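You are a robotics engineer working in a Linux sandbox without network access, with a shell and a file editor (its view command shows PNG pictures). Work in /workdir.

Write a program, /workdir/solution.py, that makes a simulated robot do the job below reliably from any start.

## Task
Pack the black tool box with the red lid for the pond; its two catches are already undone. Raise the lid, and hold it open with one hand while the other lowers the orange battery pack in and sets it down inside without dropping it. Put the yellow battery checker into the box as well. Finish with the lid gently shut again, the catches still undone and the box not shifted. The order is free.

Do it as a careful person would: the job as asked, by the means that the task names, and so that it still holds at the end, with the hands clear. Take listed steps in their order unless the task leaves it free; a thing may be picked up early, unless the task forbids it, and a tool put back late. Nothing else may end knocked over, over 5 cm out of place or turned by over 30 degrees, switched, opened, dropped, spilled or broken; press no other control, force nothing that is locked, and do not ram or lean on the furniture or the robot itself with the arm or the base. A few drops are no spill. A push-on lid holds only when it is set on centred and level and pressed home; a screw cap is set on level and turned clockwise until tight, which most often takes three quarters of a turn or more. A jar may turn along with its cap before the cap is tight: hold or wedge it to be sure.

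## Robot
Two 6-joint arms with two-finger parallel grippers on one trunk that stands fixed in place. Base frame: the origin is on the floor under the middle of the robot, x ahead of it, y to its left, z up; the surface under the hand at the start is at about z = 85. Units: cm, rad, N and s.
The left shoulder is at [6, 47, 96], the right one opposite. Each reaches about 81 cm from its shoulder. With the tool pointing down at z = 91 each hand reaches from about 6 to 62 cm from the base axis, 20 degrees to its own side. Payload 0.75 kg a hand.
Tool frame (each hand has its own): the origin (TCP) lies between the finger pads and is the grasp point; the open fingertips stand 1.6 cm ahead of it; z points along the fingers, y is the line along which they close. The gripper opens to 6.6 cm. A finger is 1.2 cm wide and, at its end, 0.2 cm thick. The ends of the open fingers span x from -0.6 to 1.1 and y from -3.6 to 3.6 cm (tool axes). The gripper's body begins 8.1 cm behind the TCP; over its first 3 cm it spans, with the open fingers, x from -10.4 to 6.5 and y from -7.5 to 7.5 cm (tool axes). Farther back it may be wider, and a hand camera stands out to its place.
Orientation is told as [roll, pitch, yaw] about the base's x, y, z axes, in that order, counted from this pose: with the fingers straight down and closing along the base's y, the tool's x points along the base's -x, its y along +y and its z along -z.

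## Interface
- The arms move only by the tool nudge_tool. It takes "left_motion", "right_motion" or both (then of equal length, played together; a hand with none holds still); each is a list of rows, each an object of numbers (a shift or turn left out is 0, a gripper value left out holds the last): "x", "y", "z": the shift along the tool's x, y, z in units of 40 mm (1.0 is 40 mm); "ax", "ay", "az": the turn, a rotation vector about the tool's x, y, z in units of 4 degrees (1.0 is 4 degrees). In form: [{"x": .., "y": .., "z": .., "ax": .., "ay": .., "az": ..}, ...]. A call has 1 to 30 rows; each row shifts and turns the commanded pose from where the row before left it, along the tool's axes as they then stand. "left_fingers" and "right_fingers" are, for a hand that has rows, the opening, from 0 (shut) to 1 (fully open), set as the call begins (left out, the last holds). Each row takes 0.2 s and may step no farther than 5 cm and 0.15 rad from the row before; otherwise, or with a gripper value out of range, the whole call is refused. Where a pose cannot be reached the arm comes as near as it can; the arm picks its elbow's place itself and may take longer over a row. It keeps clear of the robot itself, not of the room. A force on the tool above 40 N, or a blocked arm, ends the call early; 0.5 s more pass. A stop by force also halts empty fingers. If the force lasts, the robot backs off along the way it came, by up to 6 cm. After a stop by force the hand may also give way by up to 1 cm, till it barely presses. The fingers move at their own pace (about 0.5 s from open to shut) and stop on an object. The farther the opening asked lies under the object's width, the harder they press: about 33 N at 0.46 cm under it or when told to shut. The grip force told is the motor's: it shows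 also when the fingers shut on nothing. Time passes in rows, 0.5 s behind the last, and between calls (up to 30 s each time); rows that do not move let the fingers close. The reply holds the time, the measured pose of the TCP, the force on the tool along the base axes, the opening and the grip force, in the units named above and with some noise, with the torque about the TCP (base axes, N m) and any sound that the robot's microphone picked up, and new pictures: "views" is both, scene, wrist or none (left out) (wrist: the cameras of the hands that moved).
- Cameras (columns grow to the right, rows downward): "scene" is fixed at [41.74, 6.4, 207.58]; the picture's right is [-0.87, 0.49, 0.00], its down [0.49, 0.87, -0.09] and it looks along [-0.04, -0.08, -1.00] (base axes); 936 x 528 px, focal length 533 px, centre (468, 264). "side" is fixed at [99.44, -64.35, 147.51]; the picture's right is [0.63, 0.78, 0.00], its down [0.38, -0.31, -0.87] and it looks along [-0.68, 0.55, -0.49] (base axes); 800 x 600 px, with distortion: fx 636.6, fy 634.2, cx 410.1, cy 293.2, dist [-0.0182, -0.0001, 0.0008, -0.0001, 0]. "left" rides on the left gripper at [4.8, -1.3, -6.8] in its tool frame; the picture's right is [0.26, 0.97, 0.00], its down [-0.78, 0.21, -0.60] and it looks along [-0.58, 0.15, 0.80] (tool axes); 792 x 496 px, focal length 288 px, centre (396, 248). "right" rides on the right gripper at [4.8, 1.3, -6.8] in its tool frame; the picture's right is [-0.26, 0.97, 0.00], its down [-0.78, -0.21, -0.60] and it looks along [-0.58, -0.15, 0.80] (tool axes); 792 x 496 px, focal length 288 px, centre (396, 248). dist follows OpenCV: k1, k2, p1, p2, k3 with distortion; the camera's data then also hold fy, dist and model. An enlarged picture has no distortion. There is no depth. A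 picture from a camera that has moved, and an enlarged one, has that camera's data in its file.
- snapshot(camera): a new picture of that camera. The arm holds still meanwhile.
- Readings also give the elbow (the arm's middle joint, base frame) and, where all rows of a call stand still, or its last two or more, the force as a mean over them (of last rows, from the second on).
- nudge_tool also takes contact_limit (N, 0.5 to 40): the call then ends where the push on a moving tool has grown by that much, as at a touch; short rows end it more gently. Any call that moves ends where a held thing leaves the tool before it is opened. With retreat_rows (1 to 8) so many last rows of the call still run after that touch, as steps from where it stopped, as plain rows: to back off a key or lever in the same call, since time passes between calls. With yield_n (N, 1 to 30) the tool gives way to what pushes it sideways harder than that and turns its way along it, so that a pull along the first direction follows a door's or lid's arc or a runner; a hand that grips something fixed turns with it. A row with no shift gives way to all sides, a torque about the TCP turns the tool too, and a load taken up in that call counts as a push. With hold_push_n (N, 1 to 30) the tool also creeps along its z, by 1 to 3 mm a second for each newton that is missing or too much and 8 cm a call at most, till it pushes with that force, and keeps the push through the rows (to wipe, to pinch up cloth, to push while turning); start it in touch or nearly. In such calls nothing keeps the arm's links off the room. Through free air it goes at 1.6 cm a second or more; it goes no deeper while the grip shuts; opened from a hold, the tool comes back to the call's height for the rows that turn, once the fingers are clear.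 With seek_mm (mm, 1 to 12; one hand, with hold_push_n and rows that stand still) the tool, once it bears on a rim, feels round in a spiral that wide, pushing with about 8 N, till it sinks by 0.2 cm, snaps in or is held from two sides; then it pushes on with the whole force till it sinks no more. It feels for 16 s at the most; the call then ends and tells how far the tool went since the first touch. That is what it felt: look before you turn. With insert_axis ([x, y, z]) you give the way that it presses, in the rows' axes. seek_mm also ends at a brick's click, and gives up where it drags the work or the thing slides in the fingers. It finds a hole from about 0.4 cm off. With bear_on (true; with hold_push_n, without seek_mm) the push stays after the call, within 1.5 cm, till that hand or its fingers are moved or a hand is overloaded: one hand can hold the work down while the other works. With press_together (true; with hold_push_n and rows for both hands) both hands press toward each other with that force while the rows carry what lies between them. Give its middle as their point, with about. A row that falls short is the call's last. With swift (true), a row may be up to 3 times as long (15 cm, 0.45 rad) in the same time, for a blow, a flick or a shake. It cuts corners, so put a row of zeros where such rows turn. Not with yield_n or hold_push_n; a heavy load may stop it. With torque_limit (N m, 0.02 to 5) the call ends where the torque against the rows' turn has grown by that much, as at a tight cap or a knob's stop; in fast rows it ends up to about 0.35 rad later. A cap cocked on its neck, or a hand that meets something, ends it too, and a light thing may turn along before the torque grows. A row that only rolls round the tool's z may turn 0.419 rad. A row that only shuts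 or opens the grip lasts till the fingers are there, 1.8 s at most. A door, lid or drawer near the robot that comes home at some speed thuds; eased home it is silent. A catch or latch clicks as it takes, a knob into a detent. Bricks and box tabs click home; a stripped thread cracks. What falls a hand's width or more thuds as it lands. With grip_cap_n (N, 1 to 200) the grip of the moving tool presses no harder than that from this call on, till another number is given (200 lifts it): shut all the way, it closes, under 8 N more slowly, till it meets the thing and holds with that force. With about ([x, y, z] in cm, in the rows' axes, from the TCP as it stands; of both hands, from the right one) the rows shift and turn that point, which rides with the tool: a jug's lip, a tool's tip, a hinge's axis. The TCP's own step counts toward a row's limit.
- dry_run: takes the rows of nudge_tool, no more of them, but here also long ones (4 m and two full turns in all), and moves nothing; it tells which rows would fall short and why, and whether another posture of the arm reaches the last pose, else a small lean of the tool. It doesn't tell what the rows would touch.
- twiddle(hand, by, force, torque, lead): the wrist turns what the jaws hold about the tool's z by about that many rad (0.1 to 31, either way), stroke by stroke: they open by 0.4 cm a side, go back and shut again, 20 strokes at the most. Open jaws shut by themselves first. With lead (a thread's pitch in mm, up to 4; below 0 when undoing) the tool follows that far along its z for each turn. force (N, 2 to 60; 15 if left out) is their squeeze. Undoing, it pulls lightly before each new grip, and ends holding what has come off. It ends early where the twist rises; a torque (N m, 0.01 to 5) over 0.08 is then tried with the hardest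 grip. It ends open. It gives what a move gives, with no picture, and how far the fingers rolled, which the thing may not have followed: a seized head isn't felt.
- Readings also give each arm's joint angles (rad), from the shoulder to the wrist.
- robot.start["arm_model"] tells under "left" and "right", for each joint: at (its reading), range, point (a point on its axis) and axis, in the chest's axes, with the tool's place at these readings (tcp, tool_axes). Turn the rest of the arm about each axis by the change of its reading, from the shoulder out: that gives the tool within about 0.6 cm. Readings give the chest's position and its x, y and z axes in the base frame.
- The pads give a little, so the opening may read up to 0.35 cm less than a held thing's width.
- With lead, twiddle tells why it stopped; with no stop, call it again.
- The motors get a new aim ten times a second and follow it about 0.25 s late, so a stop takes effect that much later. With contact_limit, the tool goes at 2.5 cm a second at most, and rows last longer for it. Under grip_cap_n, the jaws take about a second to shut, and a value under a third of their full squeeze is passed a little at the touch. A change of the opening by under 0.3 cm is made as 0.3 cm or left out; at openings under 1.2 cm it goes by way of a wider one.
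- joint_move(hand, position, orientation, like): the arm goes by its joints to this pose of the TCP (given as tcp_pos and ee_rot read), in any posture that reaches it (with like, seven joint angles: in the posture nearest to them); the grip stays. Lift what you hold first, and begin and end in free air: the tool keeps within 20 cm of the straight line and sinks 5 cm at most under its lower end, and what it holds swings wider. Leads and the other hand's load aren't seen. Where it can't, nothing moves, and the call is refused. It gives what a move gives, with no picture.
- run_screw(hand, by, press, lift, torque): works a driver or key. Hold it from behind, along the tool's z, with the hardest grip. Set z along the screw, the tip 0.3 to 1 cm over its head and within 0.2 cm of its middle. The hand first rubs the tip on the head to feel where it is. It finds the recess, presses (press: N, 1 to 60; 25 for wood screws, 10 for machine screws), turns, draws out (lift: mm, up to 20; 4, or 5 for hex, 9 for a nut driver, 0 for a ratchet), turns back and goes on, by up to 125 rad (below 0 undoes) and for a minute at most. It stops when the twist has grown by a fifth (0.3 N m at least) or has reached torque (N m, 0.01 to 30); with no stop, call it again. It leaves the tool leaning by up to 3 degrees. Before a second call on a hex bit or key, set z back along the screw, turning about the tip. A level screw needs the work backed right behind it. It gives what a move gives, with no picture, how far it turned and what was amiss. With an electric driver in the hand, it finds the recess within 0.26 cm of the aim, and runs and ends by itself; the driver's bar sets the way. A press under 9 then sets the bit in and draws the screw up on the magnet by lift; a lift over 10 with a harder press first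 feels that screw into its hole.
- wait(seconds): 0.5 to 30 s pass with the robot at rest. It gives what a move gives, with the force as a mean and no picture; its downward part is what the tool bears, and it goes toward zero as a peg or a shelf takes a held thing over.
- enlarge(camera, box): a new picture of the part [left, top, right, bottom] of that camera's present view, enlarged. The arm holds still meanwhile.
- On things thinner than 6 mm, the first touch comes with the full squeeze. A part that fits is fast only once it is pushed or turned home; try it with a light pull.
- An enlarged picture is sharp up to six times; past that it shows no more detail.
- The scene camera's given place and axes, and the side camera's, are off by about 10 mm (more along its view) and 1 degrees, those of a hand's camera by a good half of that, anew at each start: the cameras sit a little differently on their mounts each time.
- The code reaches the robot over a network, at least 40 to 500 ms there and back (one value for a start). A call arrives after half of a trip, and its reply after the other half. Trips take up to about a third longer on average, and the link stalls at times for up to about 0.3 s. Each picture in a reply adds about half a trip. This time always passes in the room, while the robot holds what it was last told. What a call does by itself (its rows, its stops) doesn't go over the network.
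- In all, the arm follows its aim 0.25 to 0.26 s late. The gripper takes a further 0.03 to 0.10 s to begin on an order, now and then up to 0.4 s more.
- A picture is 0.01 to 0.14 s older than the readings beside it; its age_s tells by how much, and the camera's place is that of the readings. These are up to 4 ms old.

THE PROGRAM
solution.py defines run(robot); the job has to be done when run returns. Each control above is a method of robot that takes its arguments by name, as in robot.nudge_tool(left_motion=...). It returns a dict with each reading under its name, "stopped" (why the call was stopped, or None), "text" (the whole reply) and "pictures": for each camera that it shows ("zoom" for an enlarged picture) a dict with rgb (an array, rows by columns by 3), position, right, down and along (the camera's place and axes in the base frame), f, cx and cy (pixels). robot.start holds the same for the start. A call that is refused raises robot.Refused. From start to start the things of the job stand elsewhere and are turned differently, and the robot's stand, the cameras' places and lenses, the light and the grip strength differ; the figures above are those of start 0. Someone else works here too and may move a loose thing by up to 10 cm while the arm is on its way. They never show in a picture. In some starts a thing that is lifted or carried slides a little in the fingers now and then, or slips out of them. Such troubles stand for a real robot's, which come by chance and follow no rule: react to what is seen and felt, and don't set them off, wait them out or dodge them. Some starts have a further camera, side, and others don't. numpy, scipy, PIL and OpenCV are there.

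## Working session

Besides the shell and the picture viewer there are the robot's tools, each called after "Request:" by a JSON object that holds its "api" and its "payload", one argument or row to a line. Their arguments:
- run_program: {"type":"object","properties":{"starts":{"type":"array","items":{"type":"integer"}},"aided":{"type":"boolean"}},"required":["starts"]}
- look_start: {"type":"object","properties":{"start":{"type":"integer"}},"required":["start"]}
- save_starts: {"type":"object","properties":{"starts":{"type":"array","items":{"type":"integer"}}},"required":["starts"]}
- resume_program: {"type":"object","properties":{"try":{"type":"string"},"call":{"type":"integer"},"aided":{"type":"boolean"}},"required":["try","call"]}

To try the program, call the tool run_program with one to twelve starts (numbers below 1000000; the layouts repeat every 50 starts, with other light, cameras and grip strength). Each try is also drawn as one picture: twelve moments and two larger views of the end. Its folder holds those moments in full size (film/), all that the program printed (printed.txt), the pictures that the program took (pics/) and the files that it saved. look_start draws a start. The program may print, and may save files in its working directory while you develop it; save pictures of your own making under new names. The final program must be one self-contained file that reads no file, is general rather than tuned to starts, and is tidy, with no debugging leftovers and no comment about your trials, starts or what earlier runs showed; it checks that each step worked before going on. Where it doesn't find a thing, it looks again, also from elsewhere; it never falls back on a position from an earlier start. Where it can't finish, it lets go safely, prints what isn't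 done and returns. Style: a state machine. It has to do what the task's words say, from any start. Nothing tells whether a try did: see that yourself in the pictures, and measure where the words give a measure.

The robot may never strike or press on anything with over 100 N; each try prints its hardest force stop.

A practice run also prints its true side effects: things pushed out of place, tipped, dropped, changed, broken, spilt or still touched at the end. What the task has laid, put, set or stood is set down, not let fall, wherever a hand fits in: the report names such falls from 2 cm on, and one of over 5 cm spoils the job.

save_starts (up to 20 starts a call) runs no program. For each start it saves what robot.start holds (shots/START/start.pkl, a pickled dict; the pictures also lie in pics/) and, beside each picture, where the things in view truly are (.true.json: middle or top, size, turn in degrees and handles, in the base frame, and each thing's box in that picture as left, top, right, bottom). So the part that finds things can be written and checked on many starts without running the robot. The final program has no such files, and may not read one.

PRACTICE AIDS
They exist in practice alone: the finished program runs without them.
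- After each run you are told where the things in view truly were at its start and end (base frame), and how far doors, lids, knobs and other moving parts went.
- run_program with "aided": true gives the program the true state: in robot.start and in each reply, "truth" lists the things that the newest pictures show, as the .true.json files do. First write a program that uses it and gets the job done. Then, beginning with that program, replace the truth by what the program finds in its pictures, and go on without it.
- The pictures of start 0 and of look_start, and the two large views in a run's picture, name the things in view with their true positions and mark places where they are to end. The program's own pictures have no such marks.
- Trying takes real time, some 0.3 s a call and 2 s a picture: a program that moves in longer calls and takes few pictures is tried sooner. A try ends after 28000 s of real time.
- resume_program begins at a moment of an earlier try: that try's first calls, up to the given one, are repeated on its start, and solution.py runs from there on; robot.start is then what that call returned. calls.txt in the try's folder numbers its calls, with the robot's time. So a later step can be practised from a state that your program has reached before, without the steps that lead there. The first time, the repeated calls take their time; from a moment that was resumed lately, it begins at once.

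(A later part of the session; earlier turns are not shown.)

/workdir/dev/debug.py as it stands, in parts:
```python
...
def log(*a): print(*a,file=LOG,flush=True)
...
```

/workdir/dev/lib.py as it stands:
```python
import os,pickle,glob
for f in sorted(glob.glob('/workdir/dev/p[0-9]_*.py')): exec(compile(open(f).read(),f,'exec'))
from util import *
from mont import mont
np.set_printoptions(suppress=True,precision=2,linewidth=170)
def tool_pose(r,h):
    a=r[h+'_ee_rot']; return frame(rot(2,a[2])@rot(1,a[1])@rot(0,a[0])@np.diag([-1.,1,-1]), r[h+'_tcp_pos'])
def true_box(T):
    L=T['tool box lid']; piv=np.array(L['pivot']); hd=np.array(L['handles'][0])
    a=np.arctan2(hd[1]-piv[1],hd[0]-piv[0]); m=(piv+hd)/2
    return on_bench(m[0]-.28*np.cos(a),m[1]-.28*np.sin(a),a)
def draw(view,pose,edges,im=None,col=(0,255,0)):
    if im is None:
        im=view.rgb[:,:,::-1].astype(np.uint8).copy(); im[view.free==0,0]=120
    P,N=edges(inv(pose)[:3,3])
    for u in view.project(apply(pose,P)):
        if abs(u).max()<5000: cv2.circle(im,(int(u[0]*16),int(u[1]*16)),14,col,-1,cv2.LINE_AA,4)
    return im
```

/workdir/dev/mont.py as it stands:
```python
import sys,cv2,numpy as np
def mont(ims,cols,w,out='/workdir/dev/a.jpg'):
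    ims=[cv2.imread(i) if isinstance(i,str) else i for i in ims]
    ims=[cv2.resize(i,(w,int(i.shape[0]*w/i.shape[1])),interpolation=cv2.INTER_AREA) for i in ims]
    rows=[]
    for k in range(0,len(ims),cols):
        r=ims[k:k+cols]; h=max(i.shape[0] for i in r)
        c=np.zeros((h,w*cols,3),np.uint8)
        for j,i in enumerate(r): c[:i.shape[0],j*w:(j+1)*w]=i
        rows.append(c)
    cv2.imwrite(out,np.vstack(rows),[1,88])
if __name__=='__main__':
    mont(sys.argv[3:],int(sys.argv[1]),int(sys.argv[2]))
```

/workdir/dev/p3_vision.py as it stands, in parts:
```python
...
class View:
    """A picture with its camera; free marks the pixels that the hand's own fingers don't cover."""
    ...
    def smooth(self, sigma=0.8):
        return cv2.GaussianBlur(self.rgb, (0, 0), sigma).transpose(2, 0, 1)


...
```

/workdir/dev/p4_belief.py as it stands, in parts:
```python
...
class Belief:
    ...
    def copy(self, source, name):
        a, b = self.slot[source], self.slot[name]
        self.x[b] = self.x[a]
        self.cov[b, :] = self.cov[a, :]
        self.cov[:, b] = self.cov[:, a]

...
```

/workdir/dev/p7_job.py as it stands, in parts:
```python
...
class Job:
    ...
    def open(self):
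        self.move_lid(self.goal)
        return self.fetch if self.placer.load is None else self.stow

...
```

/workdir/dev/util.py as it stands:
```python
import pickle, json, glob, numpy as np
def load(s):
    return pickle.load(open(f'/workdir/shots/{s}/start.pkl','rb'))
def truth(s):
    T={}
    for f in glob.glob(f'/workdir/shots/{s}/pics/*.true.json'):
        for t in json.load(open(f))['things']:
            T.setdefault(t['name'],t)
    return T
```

```bash
cd /workdir/runs; cat 008_start10/log.txt | cut -c1-200; echo; cat 008_start0/log.txt | cut -c1-200
```

```text
      fit 0 True 97 0.93 [-0.4 -0.   0.4] [-0.3  0.4  0.3]
      fit 0 True 95 0.91 [-0.4 -0.   0.3] [ 0.2  0.3 -0.2]
      fit 0 True 196 0.79 [ 0.3  0.6 -0.4] [-0.9 -0.1  0.2]
      fit 1 True 181 0.73 [ 0.6  0.8 -0.2] [-0.3  0.2 -0.3]
      fit 3 True 109 0.77 [ 2.2 -0.5 -3.5] [ 1.4 -0.1  1.1]
      fit 6 True 177 0.71 [-0.7 -0.5  0.3] [-0.  -0.5 -0.6]
      fit 9 True 132 0.76 [ 0.4 -0.6  0.3] [-0.1 -0.1  0. ]
      fit 12 True 115 0.76 [ 1.7 -0.  -0.1] [ 0.7  1.1 -1. ]
      fit 15 True 140 0.72 [ 0.4 -0.2 -2.5] [-1.2  1.4 -0.2]
      fit 18 True 86 0.69 [-0.1 -0.2 -0.5] [-0.1  0.2  0.1]
#19 survey box [41.11 -0.1   3.15] true [40.85 -0.41  3.15] off [-1.1 -0.   0.1  3.7 -0.9 -3.2] [-0.2 -0.3  0.   1.1 -1.9 -0.3] [lid -0.0 shift [0. 0.] 0.0]
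      stow plan 80 tilt 25 gap 3.39 [-3.11  6.22]
      stow plan 90 tilt 25 gap 3.56 [-3.28  9.71]
      stow plan 100 tilt 25 gap 3.43 [-3.22  3.94]
      stow plan 80 tilt 22 gap 2.75 [-2.17 -6.58]
      stow plan 90 tilt 22 gap 2.74 [-2.2 -5.5]
      stow plan 100 tilt 22 gap 2.7 [-2.3  -5.14]
#19 choose open pack right l+side 80 [lid -0.0 shift [0. 0.] 0.0]
      fit 22 True 39 0.5 [0.5 0.7 0.4] [-0.1 -0.1  0.4]
      fit 25 True 33 0.45 [ 0.2 -0.2 -0.1] [ 0.   0.1 -0.3]
#27 pinch r+lip w 0.76 err [-0.08  0.11  0.04] [lid 0.3 shift [0. 0.] 0.0]
      fit 36 True 183 0.79 [-0.8  2.3 -0.9] [-0.9 -0.2 -0.1]
#36 swing r+lip 40 w 0.78 bel lid 37.8 shift [0.52 0.09] -1.2 [lid 37.4 shift [0.7  0.01] -1.1]
      fit 39 False 13 0.93 [ 0.2  0.  -0.1] [ 0.  -0.1  0.1]
      fit 40 True 173 0.77 [-0.   0.1 -0. ] [-0. -0. -0.]
      fit 43 False 12 1.0 [ 0.2  0.  -0.1] [ 0.  -0.1  0.1]
#50 pinch l+side w 0.39 err [0.07 0.15 0.19] [lid 37.3 shift [ 0.8  -0.09] -1.1]
#53 unpinch r+lip [lid 37.2 shift [ 0.8  -0.09] -1.1]
      fit 56 True 199 0.83 [-0.   0.2 -0.1] [-0.2  0.1  0. ]
      fit 65 True 105 0.95 [0.3 0.7 0. ] [-0.2 -0.1  0.2]
#65 swing l+side 80 w 0.39 bel lid 79.3 shift [0.38 0.15] 0.3 [lid 79.9 shift [0.3 0.1] 0.0]
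      stow plan 80 tilt 27 gap 3.02 [-3.33  6.48]
#82 pick right tilt 27 w 2.83 pack bel [ 50.9 -28.1] 12 true [51.1, -28.5, 96.0] 8.0 tilt 11 foot 93.2 [lid 80.3 shift [0.3 0.1] 0.0]
      stow plan 79 tilt 27 gap 3.29 [-3.4   5.86]
#95 set_down right dz -0.58 pack bel [45.01 -5.71] 33 true [45.4, -5.3, 87.9] 33.0 tilt 0 foot 85.4 [lid 80.4 shift [0.3 0.1] 0.0]
#103 stow pack bel [45.01 -5.71] 33 true [45.4, -5.3, 87.9] 33.0 tilt 0 foot 85.4 [lid 80.4 shift [0.3 0.1] 0.0]
      stow plan 80 tilt 22 gap 2.71 [-2.31 -7.13]
      stow plan 90 tilt 22 gap 2.72 [-2.23 -6.22]
      stow plan 100 tilt 21 gap 2.81 [ 2.31 -7.12]
#103 choose open checker left r+side 90 [lid 80.4 shift [0.3 0.1] 0.0]
      fit 109 True 97 0.93 [ 0.3  0.4 -0. ] [-0.1 -0.1  0.3]
#109 swing l+side 90 w 0.39 bel lid 89.6 shift [0.37 0.07] 0.3 [lid 89.9 shift [0.3 0.1] 0.0]
      fit 112 False 11 0.79 [-0.   0.1  0. ] [0.1 0.  0. ]
      fit 113 True 83 0.92 [-0. -0. -0.] [ 0. -0.  0.]
      fit 115 False 13 0.81 [-0.1  0.2  0.2] [0.3 0.1 0. ]
#117 pinch r+side w 0.39 err [-0.09 -0.15  0.15] [lid 90.1 shift [0.3 0.1] 0.0]
#120 unpinch l+side [lid 90.4 shift [ 0.3  -0.01] 0.6]
      fit 122 True 113 0.88 [ 0.2 -0.7 -0. ] [ 0.2 -0.   0.1]
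      stow plan 90 tilt 22 gap 2.78 [-2.13 -6.93]
#132 pick left tilt 22 w 5.13 checker bel [40.1 28.6] -123 true [40.0, 28.7, 94.6] -122.0 tilt 0 foot 93.0 [lid 91.0 shift [ 0.3  -0.01] 0.6]
      stow plan 90 tilt 22 gap 2.78 [-2.19 -7.12]
#146 set_down left dz 0.72 checker bel [43.49  7.18] -34 true [43.2, 6.8, 86.9] -33.0 tilt 0 foot 85.4 [lid 91.2 shift [ 0.3  -0.01] 0.6]
#156 stow checker bel [43.49  7.18] -34 true [43.2, 6.8, 86.9] -33.0 tilt 0 foot 85.4 [lid 91.2 shift [ 0.3  -0.01] 0.6]
#156 choose shut checker left r+side 90 [lid 91.2 shift [ 0.3  -0.01] 0.6]
   STOP 162 stopped in row 4 (right hand): the held thing left the tool; the commanded pose is now the measured one
#162 swing RAISES the right arm stopped: stopped in row 4 (right hand): the held thing left the tool; the commanded pose is now the measured one
#162 shut RAISES the right arm stopped: stopped in row 4 (right hand): the held thing left the tool; the commanded pose is now the measured one
^^
  File "solution.py", line 1329, in g
    try: r=f(self,*a,**k)
           ~^^^^^^^^^^^^^
  File "solution.py", line 1119, in swing
    arm.follow(path, 0.6 if angle == 0 and stage == stages - 1 else 1.3)
    ~~~~~~~~~~^^^^^^^^^^^^^^^^^^^^^^^^^^^^^^^^^^^^^^^^^^^^^^^^^^^^^^^^^^
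  File "solution.py", line 1354, in follow
    try: _follow(self,path,*a,**k)
         ~~~~~~~^^^^^^^^^^^^^^^^^^
  File "solution.py", line 655, in follow
    self.send(self.kin.forward(np.asarray(path) - self.error() + self.lead), step, **options)
    ~~~~~~~~~^^^^^^^^^^^^^^^^^^^^^^^^^^^^^^^^^^^^^^^^^^^^^^^^^^^^^^^^^^^^^^^^^^^^^^^^^^^^^^^^
  File "solution.py", line 651, in send
    raise Trouble(f"the {self.hand} arm stopped: {reply['stopped'] or 'it fell short'}")
<run_path>.Trouble: the right arm stopped: stopped in row 4 (right hand): the held thing left the tool; the commanded pose is now the measured one

calls 162 pics 32 real 478 cpu 29

      fit 0 True 100 0.96 [-0.1 -0.3  0.1] [-0.4  0.  -0.4]
      fit 0 True 95 0.91 [ 0.2 -0.3  0.1] [ 0.2 -0.1 -0.2]
      fit 0 True 179 0.8 [ 0.1  0.4 -0. ] [-0.6  0.2 -0.6]
      fit 1 True 156 0.7 [ 0.3  0.2 -0.1] [-0.   0.  -0.1]
      fit 3 True 123 0.69 [-0.  -1.1  1.5] [-0.4 -1.2  0.5]
      fit 6 True 150 0.69 [1.5 0.1 0.8] [ 0.7  1.1 -1.3]
      fit 8 True 129 0.77 [-0.1 -0.  -0.3] [-0.3  0.3 -0. ]
      fit 11 True 148 0.81 [ 1.7  1.9 -2.3] [-0.6  1.5 -0.3]
      fit 13 True 92 0.77 [ 1.7 -0.5 -1.8] [ 0.2 -0.3  0.9]
      fit 16 True 144 0.69 [ 0.6  0.4 -1.4] [ 0.5 -0.7 -0.2]
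#18 survey box [ 43.82 -10.74   0.04] true [ 43.24 -10.48   0.04] off [ 1.   0.2 -0.4 -0.8  0.8  0.7] [-0.1  0.2 -0.4 -0.9 -0.5 -4.1] [lid -0.0 shift [0. 0.] 0.0]
      stow plan 80 tilt -21 gap -0.28 [  1.65 -11.81]
      stow plan 90 tilt 40 gap 1.08 [-1.46 -7.1 ]
      stow plan 100 tilt 40 gap 1.39 [-2.55 -6.79]
      stow plan 80 tilt 30 gap 1.2 [-0.07  6.81]
      stow plan 90 tilt 27 gap 1.18 [0.17 6.73]
      stow plan 100 tilt 38 gap 1.7 [2.61 5.72]
#18 choose open checker left r+bar 100 [lid -0.0 shift [0. 0.] 0.0]
      fit 23 True 87 0.79 [-0.2 -0.1  0. ] [-0.1 -0.1 -0.1]
      fit 27 True 84 0.79 [-0.   0.1  0.1] [-0.1 -0.   0. ]
#32 pinch r+bar w 1.78 err [0.05 0.02 0.09] [lid -0.0 shift [-0.1  0. ] 0.0]
      fit 47 True 123 0.85 [ 0.2 -5.3  0. ] [ 0.9 -0.2  0.2]
#47 swing r+bar 100 w 1.78 bel lid 105.0 shift [ 0.84 -0.15] 0.1 [lid 105.0 shift [ 0.7  -0.19] 0.6]
      stow plan 100 tilt 30 gap 1.68 [2.66 7.52]
#58 pick RAISES the checker isn't between the fingers
Traceback (most recent call last):
  File "solution.py", line 1372, in run
    try: Job(SPY).run()
         ~~~~~~~~~~~~^^
  File "solution.py", line 1025, in run
    state = state()
  File "solution.py", line 1261, in fetch
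    self.pick(arm, thing, tilt)
    ~~~~~~~~~^^^^^^^^^^^^^^^^^^
  File "solution.py", line 1329, in g
    try: r=f(self,*a,**k)
           ~^^^^^^^^^^^^^
  File "solution.py", line 1248, in pick
    raise Trouble(f"the {thing.name} isn't between the fingers")
<run_path>.Trouble: the checker isn't between the fingers

calls 58 pics 17 real 161 cpu 8
```

View /workdir/runs/008_start10/film.png

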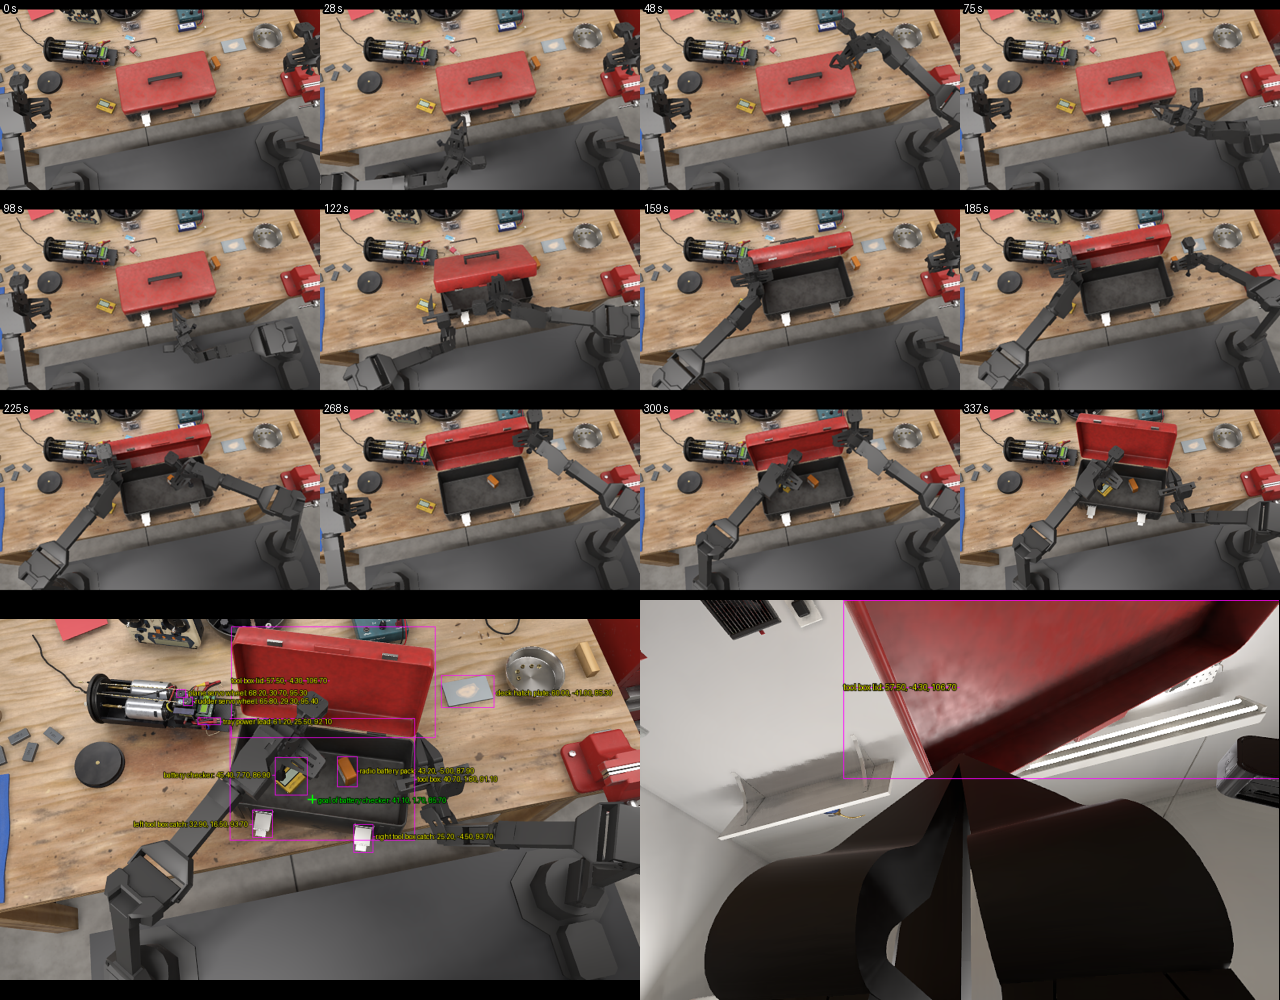

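```bash
cd /workdir/runs; wc -l ../dev/p*.py | tail -9; ls 008_start10/pics/*.png | xargs -n1 basename | tr '\n' ' '; ls 008_start0/pics/*.png | xargs -n1 basename | tr '\n' ' '; cd 008_start10; python3 ../../dev/mont.py 3 530 fit_022* fit_025* fit_036* fit_039* fit_043* fit_065* fit_112* fit_115* fit_122*; tail -12 ../008_start0/calls.txt | cut -c1-150
```

```text
  134 ../dev/p1_geom.py
   74 ../dev/p2_shapes.py
  276 ../dev/p3_vision.py
   79 ../dev/p4_belief.py
  117 ../dev/p5_arm.py
  313 ../dev/p6_plan.py
  305 ../dev/p7_job.py
 1298 total
000_left.png 000_right.png 000_scene.png 000_side.png 001_zoom.png 004_left.png 008_left.png 013_left.png 018_right.png 022_right.png 027_right.png 033_right.png 037_right.png 050_zoom.png 054_left.png 055_zoom.png 058_left.png 074_zoom.png 084_zoom.png 085_scene.png 087_right.png 095_right.png 127_right.png 134_zoom.png 137_right.png 138_zoom.png 141_right.png 149_zoom.png 150_scene.png 152_left.png 155_left.png 186_left.png 000_left.png 000_right.png 000_scene.png 000_side.png 001_zoom.png 004_left.png 008_left.png 011_left.png 016_right.png 019_right.png 024_right.png 034_right.png 039_right.png 064_zoom.png 065_scene.png 068_left.png 073_left.png 47 123.6 s enlarge
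48 124.2 s snapshot
49 132.4 s nudge_tool
50 132.8 s snapshot
51 134.4 s nudge_tool
52 135.6 s nudge_tool
53 136.7 s nudge_tool
54 137.9 s nudge_tool
55 138.2 s snapshot
56 140.1 s nudge_tool
57 141.3 s nudge_tool
58 143.3 s nudge_tool
```

View /workdir/dev/a.jpg

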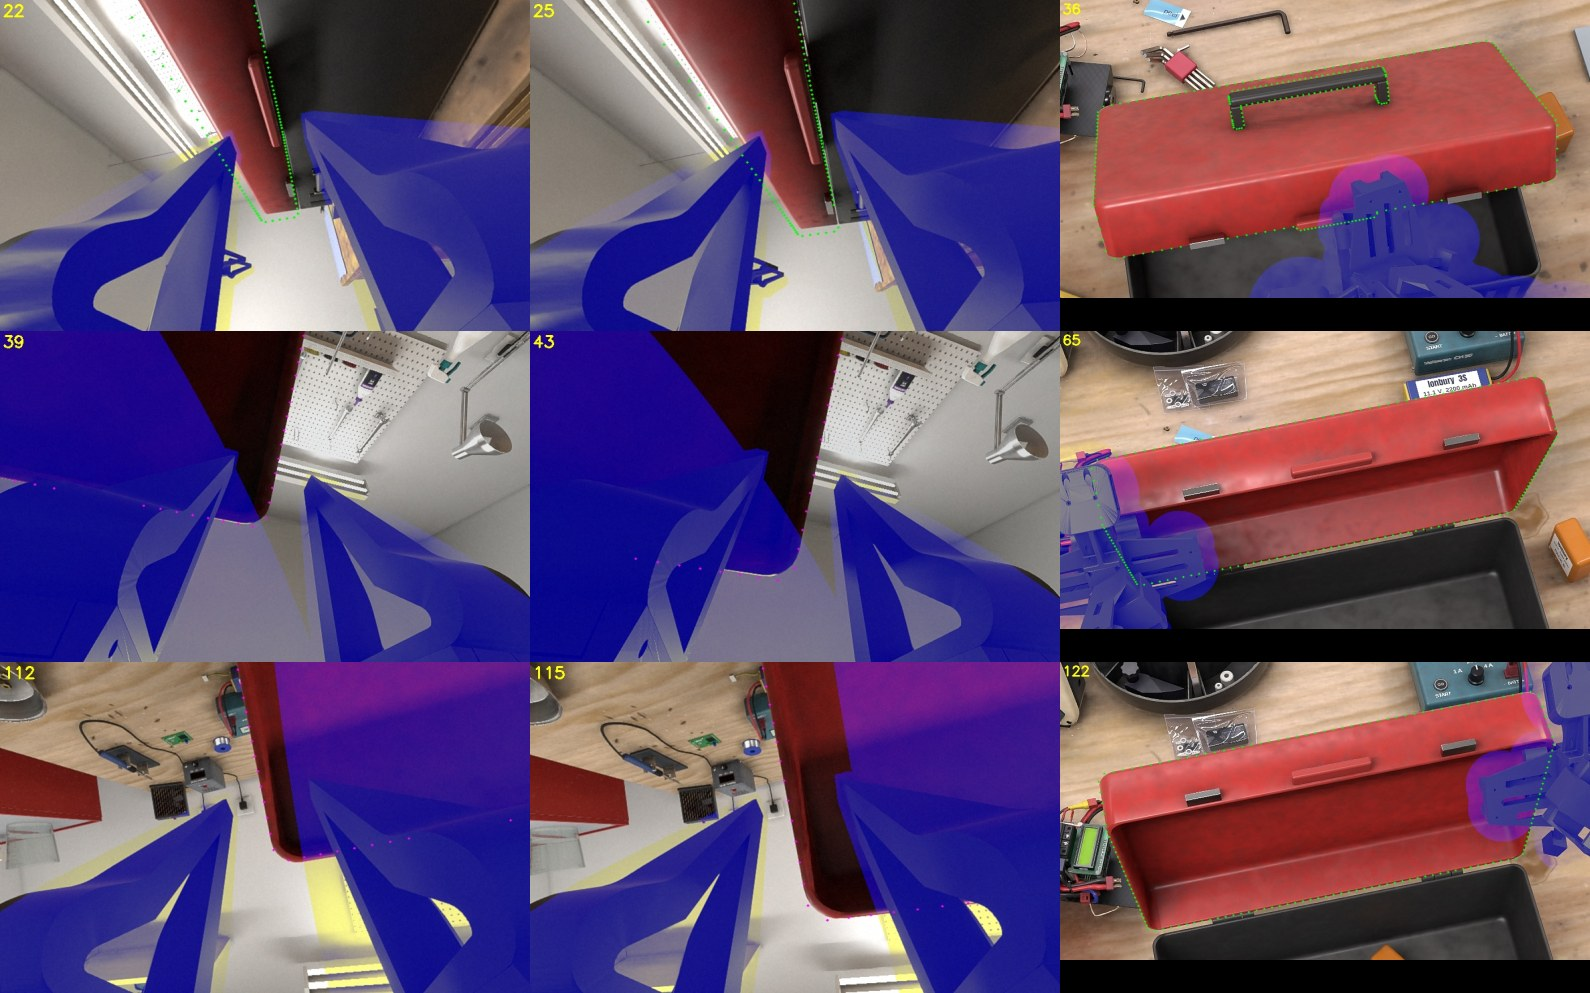

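```bash
cd /workdir/runs; python3 ../dev/mont.py 3 530 008_start10/pics/{087_right,095_right,127_right,152_left,155_left,186_left}.png 008_start0/pics/{068_left,073_left}.png 008_start0/film/11*
```

```text
(no output)
```

View /workdir/dev/a.jpg

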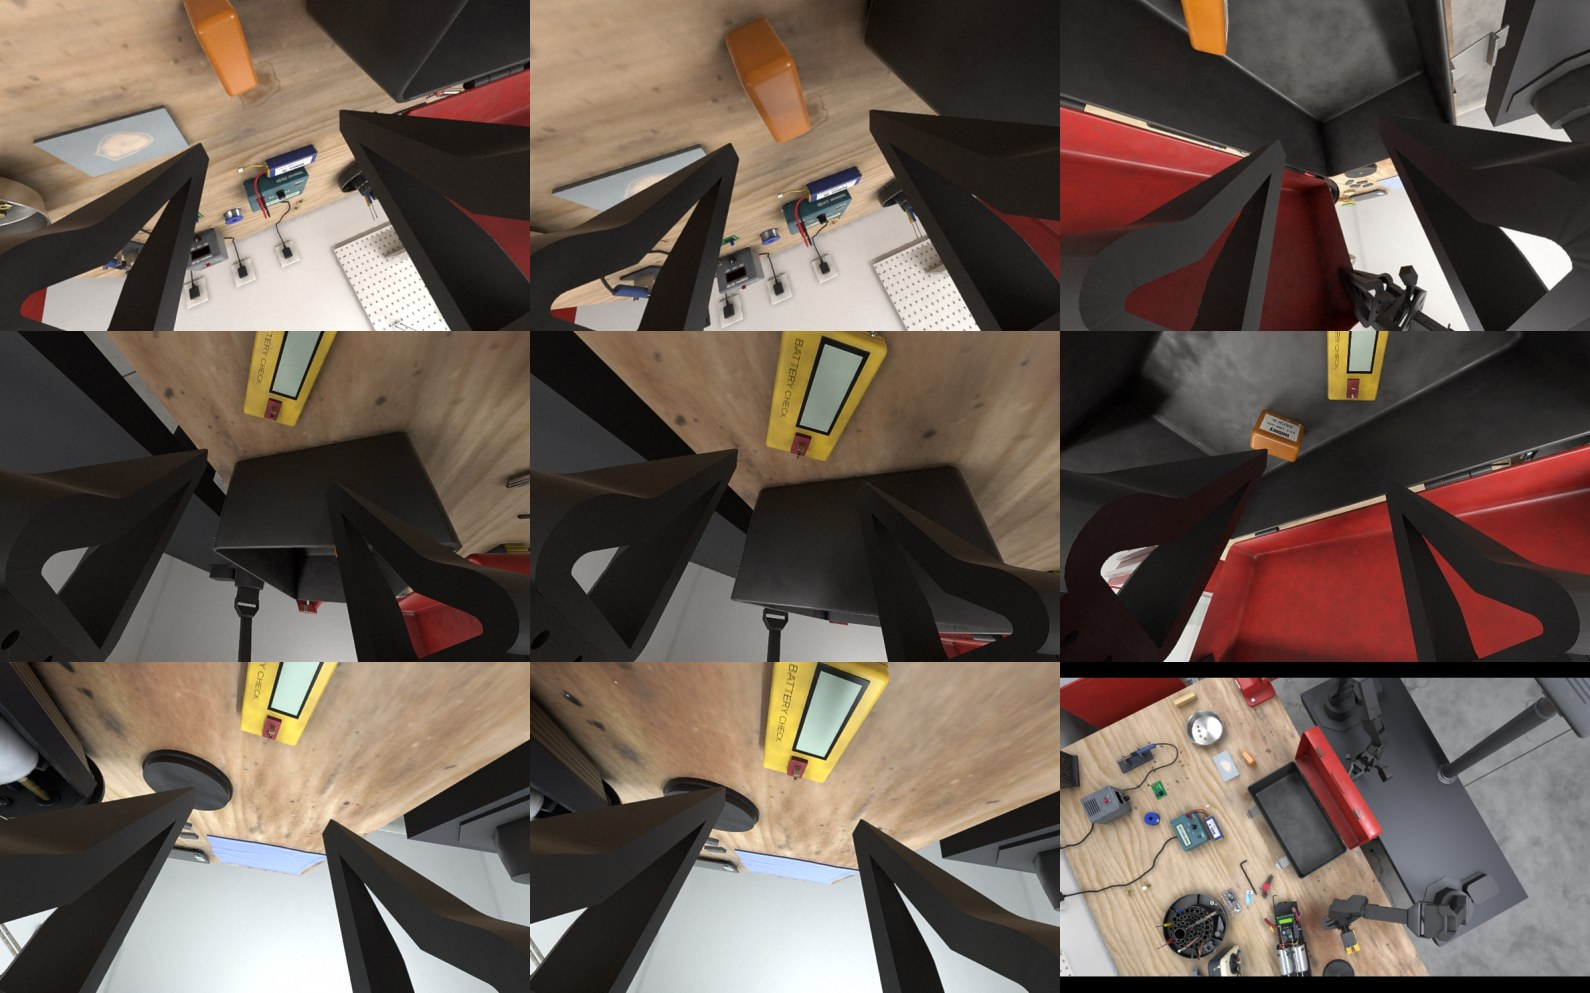

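```bash
cd /workdir/dev; cat > fr.py <<'EOF'
from lib import *
import sys
for run in sys.argv[1:]:
    D=pickle.load(open(f'/workdir/runs/{run}/data.pkl','rb'))
    for hand in('left','right'):
        X=[];E=[];Q=[]
        for n,h,q0,cmd,q1,F,ld in D:
            if h!=hand: continue
            prev=cmd[max(0,len(cmd)-4)] if len(cmd)>3 else q0
            mv=cmd[-1]-prev; tot=q1-q0
            X.append(np.where((abs(mv)>.02)&(np.sign(mv)==np.sign(tot))&(abs(tot)>.03),np.sign(mv),0)); E.append(np.degrees(cmd[-1]-q1)); Q.append(q1)
        X,E,Q=map(np.array,(X,E,Q)); o=f'{run} {hand[0]}'
        for j in range(6):
            m=X[:,j]!=0
            g=[np.zeros(len(Q)),np.sin(Q[:,1]+.196),np.sin(Q[:,1]+Q[:,2]),0*Q[:,0],0*Q[:,0],0*Q[:,0]][j]
            A=np.c_[X[m,j],np.ones(m.sum()),g[m]]; w=np.linalg.lstsq(A,E[m,j],rcond=None)[0]
            o+=f' | fr {w[0]:.2f} c {w[1]:.2f}'+(f' g {w[2]:.2f}' if j in(1,2) else '')+f' sd {np.std(A@w-E[m,j]):.2f}'
        print(o)
EOF
python3 fr.py 008_start10 008_start0
```

```text
008_start10 l | fr 0.02 c 0.16 sd 0.15 | fr 0.93 c -0.39 g -0.94 sd 0.29 | fr 0.53 c -1.13 g 1.17 sd 0.44 | fr 0.18 c -0.46 sd 0.33 | fr 0.34 c -0.15 sd 0.20 | fr 0.20 c 0.04 sd 0.25
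008_start10 r | fr 0.48 c 0.20 sd 0.69 | fr 1.01 c 0.32 g -2.94 sd 0.31 | fr 0.57 c -0.15 g 0.05 sd 0.34 | fr 0.12 c 0.38 sd 0.31 | fr 0.18 c -0.28 sd 0.30 | fr 0.40 c -0.00 sd 0.48
008_start0 l | fr 0.17 c 0.12 sd 0.13 | fr 0.94 c -0.60 g -0.42 sd 0.01 | fr 0.52 c 3.21 g -3.36 sd 0.31 | fr 0.10 c -0.45 sd 0.55 | fr 0.41 c -0.07 sd 0.20 | fr 0.10 c 0.04 sd 0.38
008_start0 r | fr 0.26 c -0.25 sd 0.27 | fr 1.36 c -0.74 g -1.45 sd 0.37 | fr 0.50 c 0.98 g -1.15 sd 0.48 | fr 0.10 c 0.51 sd 0.43 | fr 0.27 c -0.11 sd 0.24 | fr -0.10 c -0.61 sd 0.47
```

```bash
cd /workdir/dev; cat >> lib.py <<'EOF'
import json
def pic(f):
    J=json.load(open(f.replace('.png','.json'))); J=J.get('camera_data',J)
    return dict(J,rgb=cv2.imread(f)[:,:,::-1].copy())
EOF
cat ../runs/008_start10/pics/095_right.json | head -c 600; cat > c5.py <<'EOF'
from lib import *
ims=[]
for f in ['008_start10/pics/095_right','008_start10/pics/186_left','008_start0/pics/073_left','008_start0/pics/065_scene']:
    v=View(dict(rgb=cv2.imread('/workdir/runs/'+f+'.png')[:,:,::-1].copy(),f=1,cx=0,cy=0,right=[1,0,0],down=[0,1,0],along=[0,0,1],position=[0,0,0]))
    r,g,b=v.smooth()+20; u,w=np.log(r/g),np.log(g/b)
    o=np.minimum.reduce([u+w,3.2*u,2.6*w]); y=w-1.3*np.abs(u)
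    ims+=[v.rgb[:,:,::-1].astype(np.uint8)]+[cv2.applyColorMap(np.clip(x,0,255).astype(np.uint8),cv2.COLORMAP_TURBO) for x in(o*170,y*300+50)]
mont(ims,3,530)
EOF
python3 c5.py
```

```text
{"position": [42.7, -30.06, 98.31], "right": [0.0318, 0.935, 0.3533], "down": [0.5312, -0.3152, 0.7864], "along": [0.8467, 0.1628, -0.5067], "f": 288.3, "cx": 396.0, "cy": 248.0, "age_s": 0.026}
```

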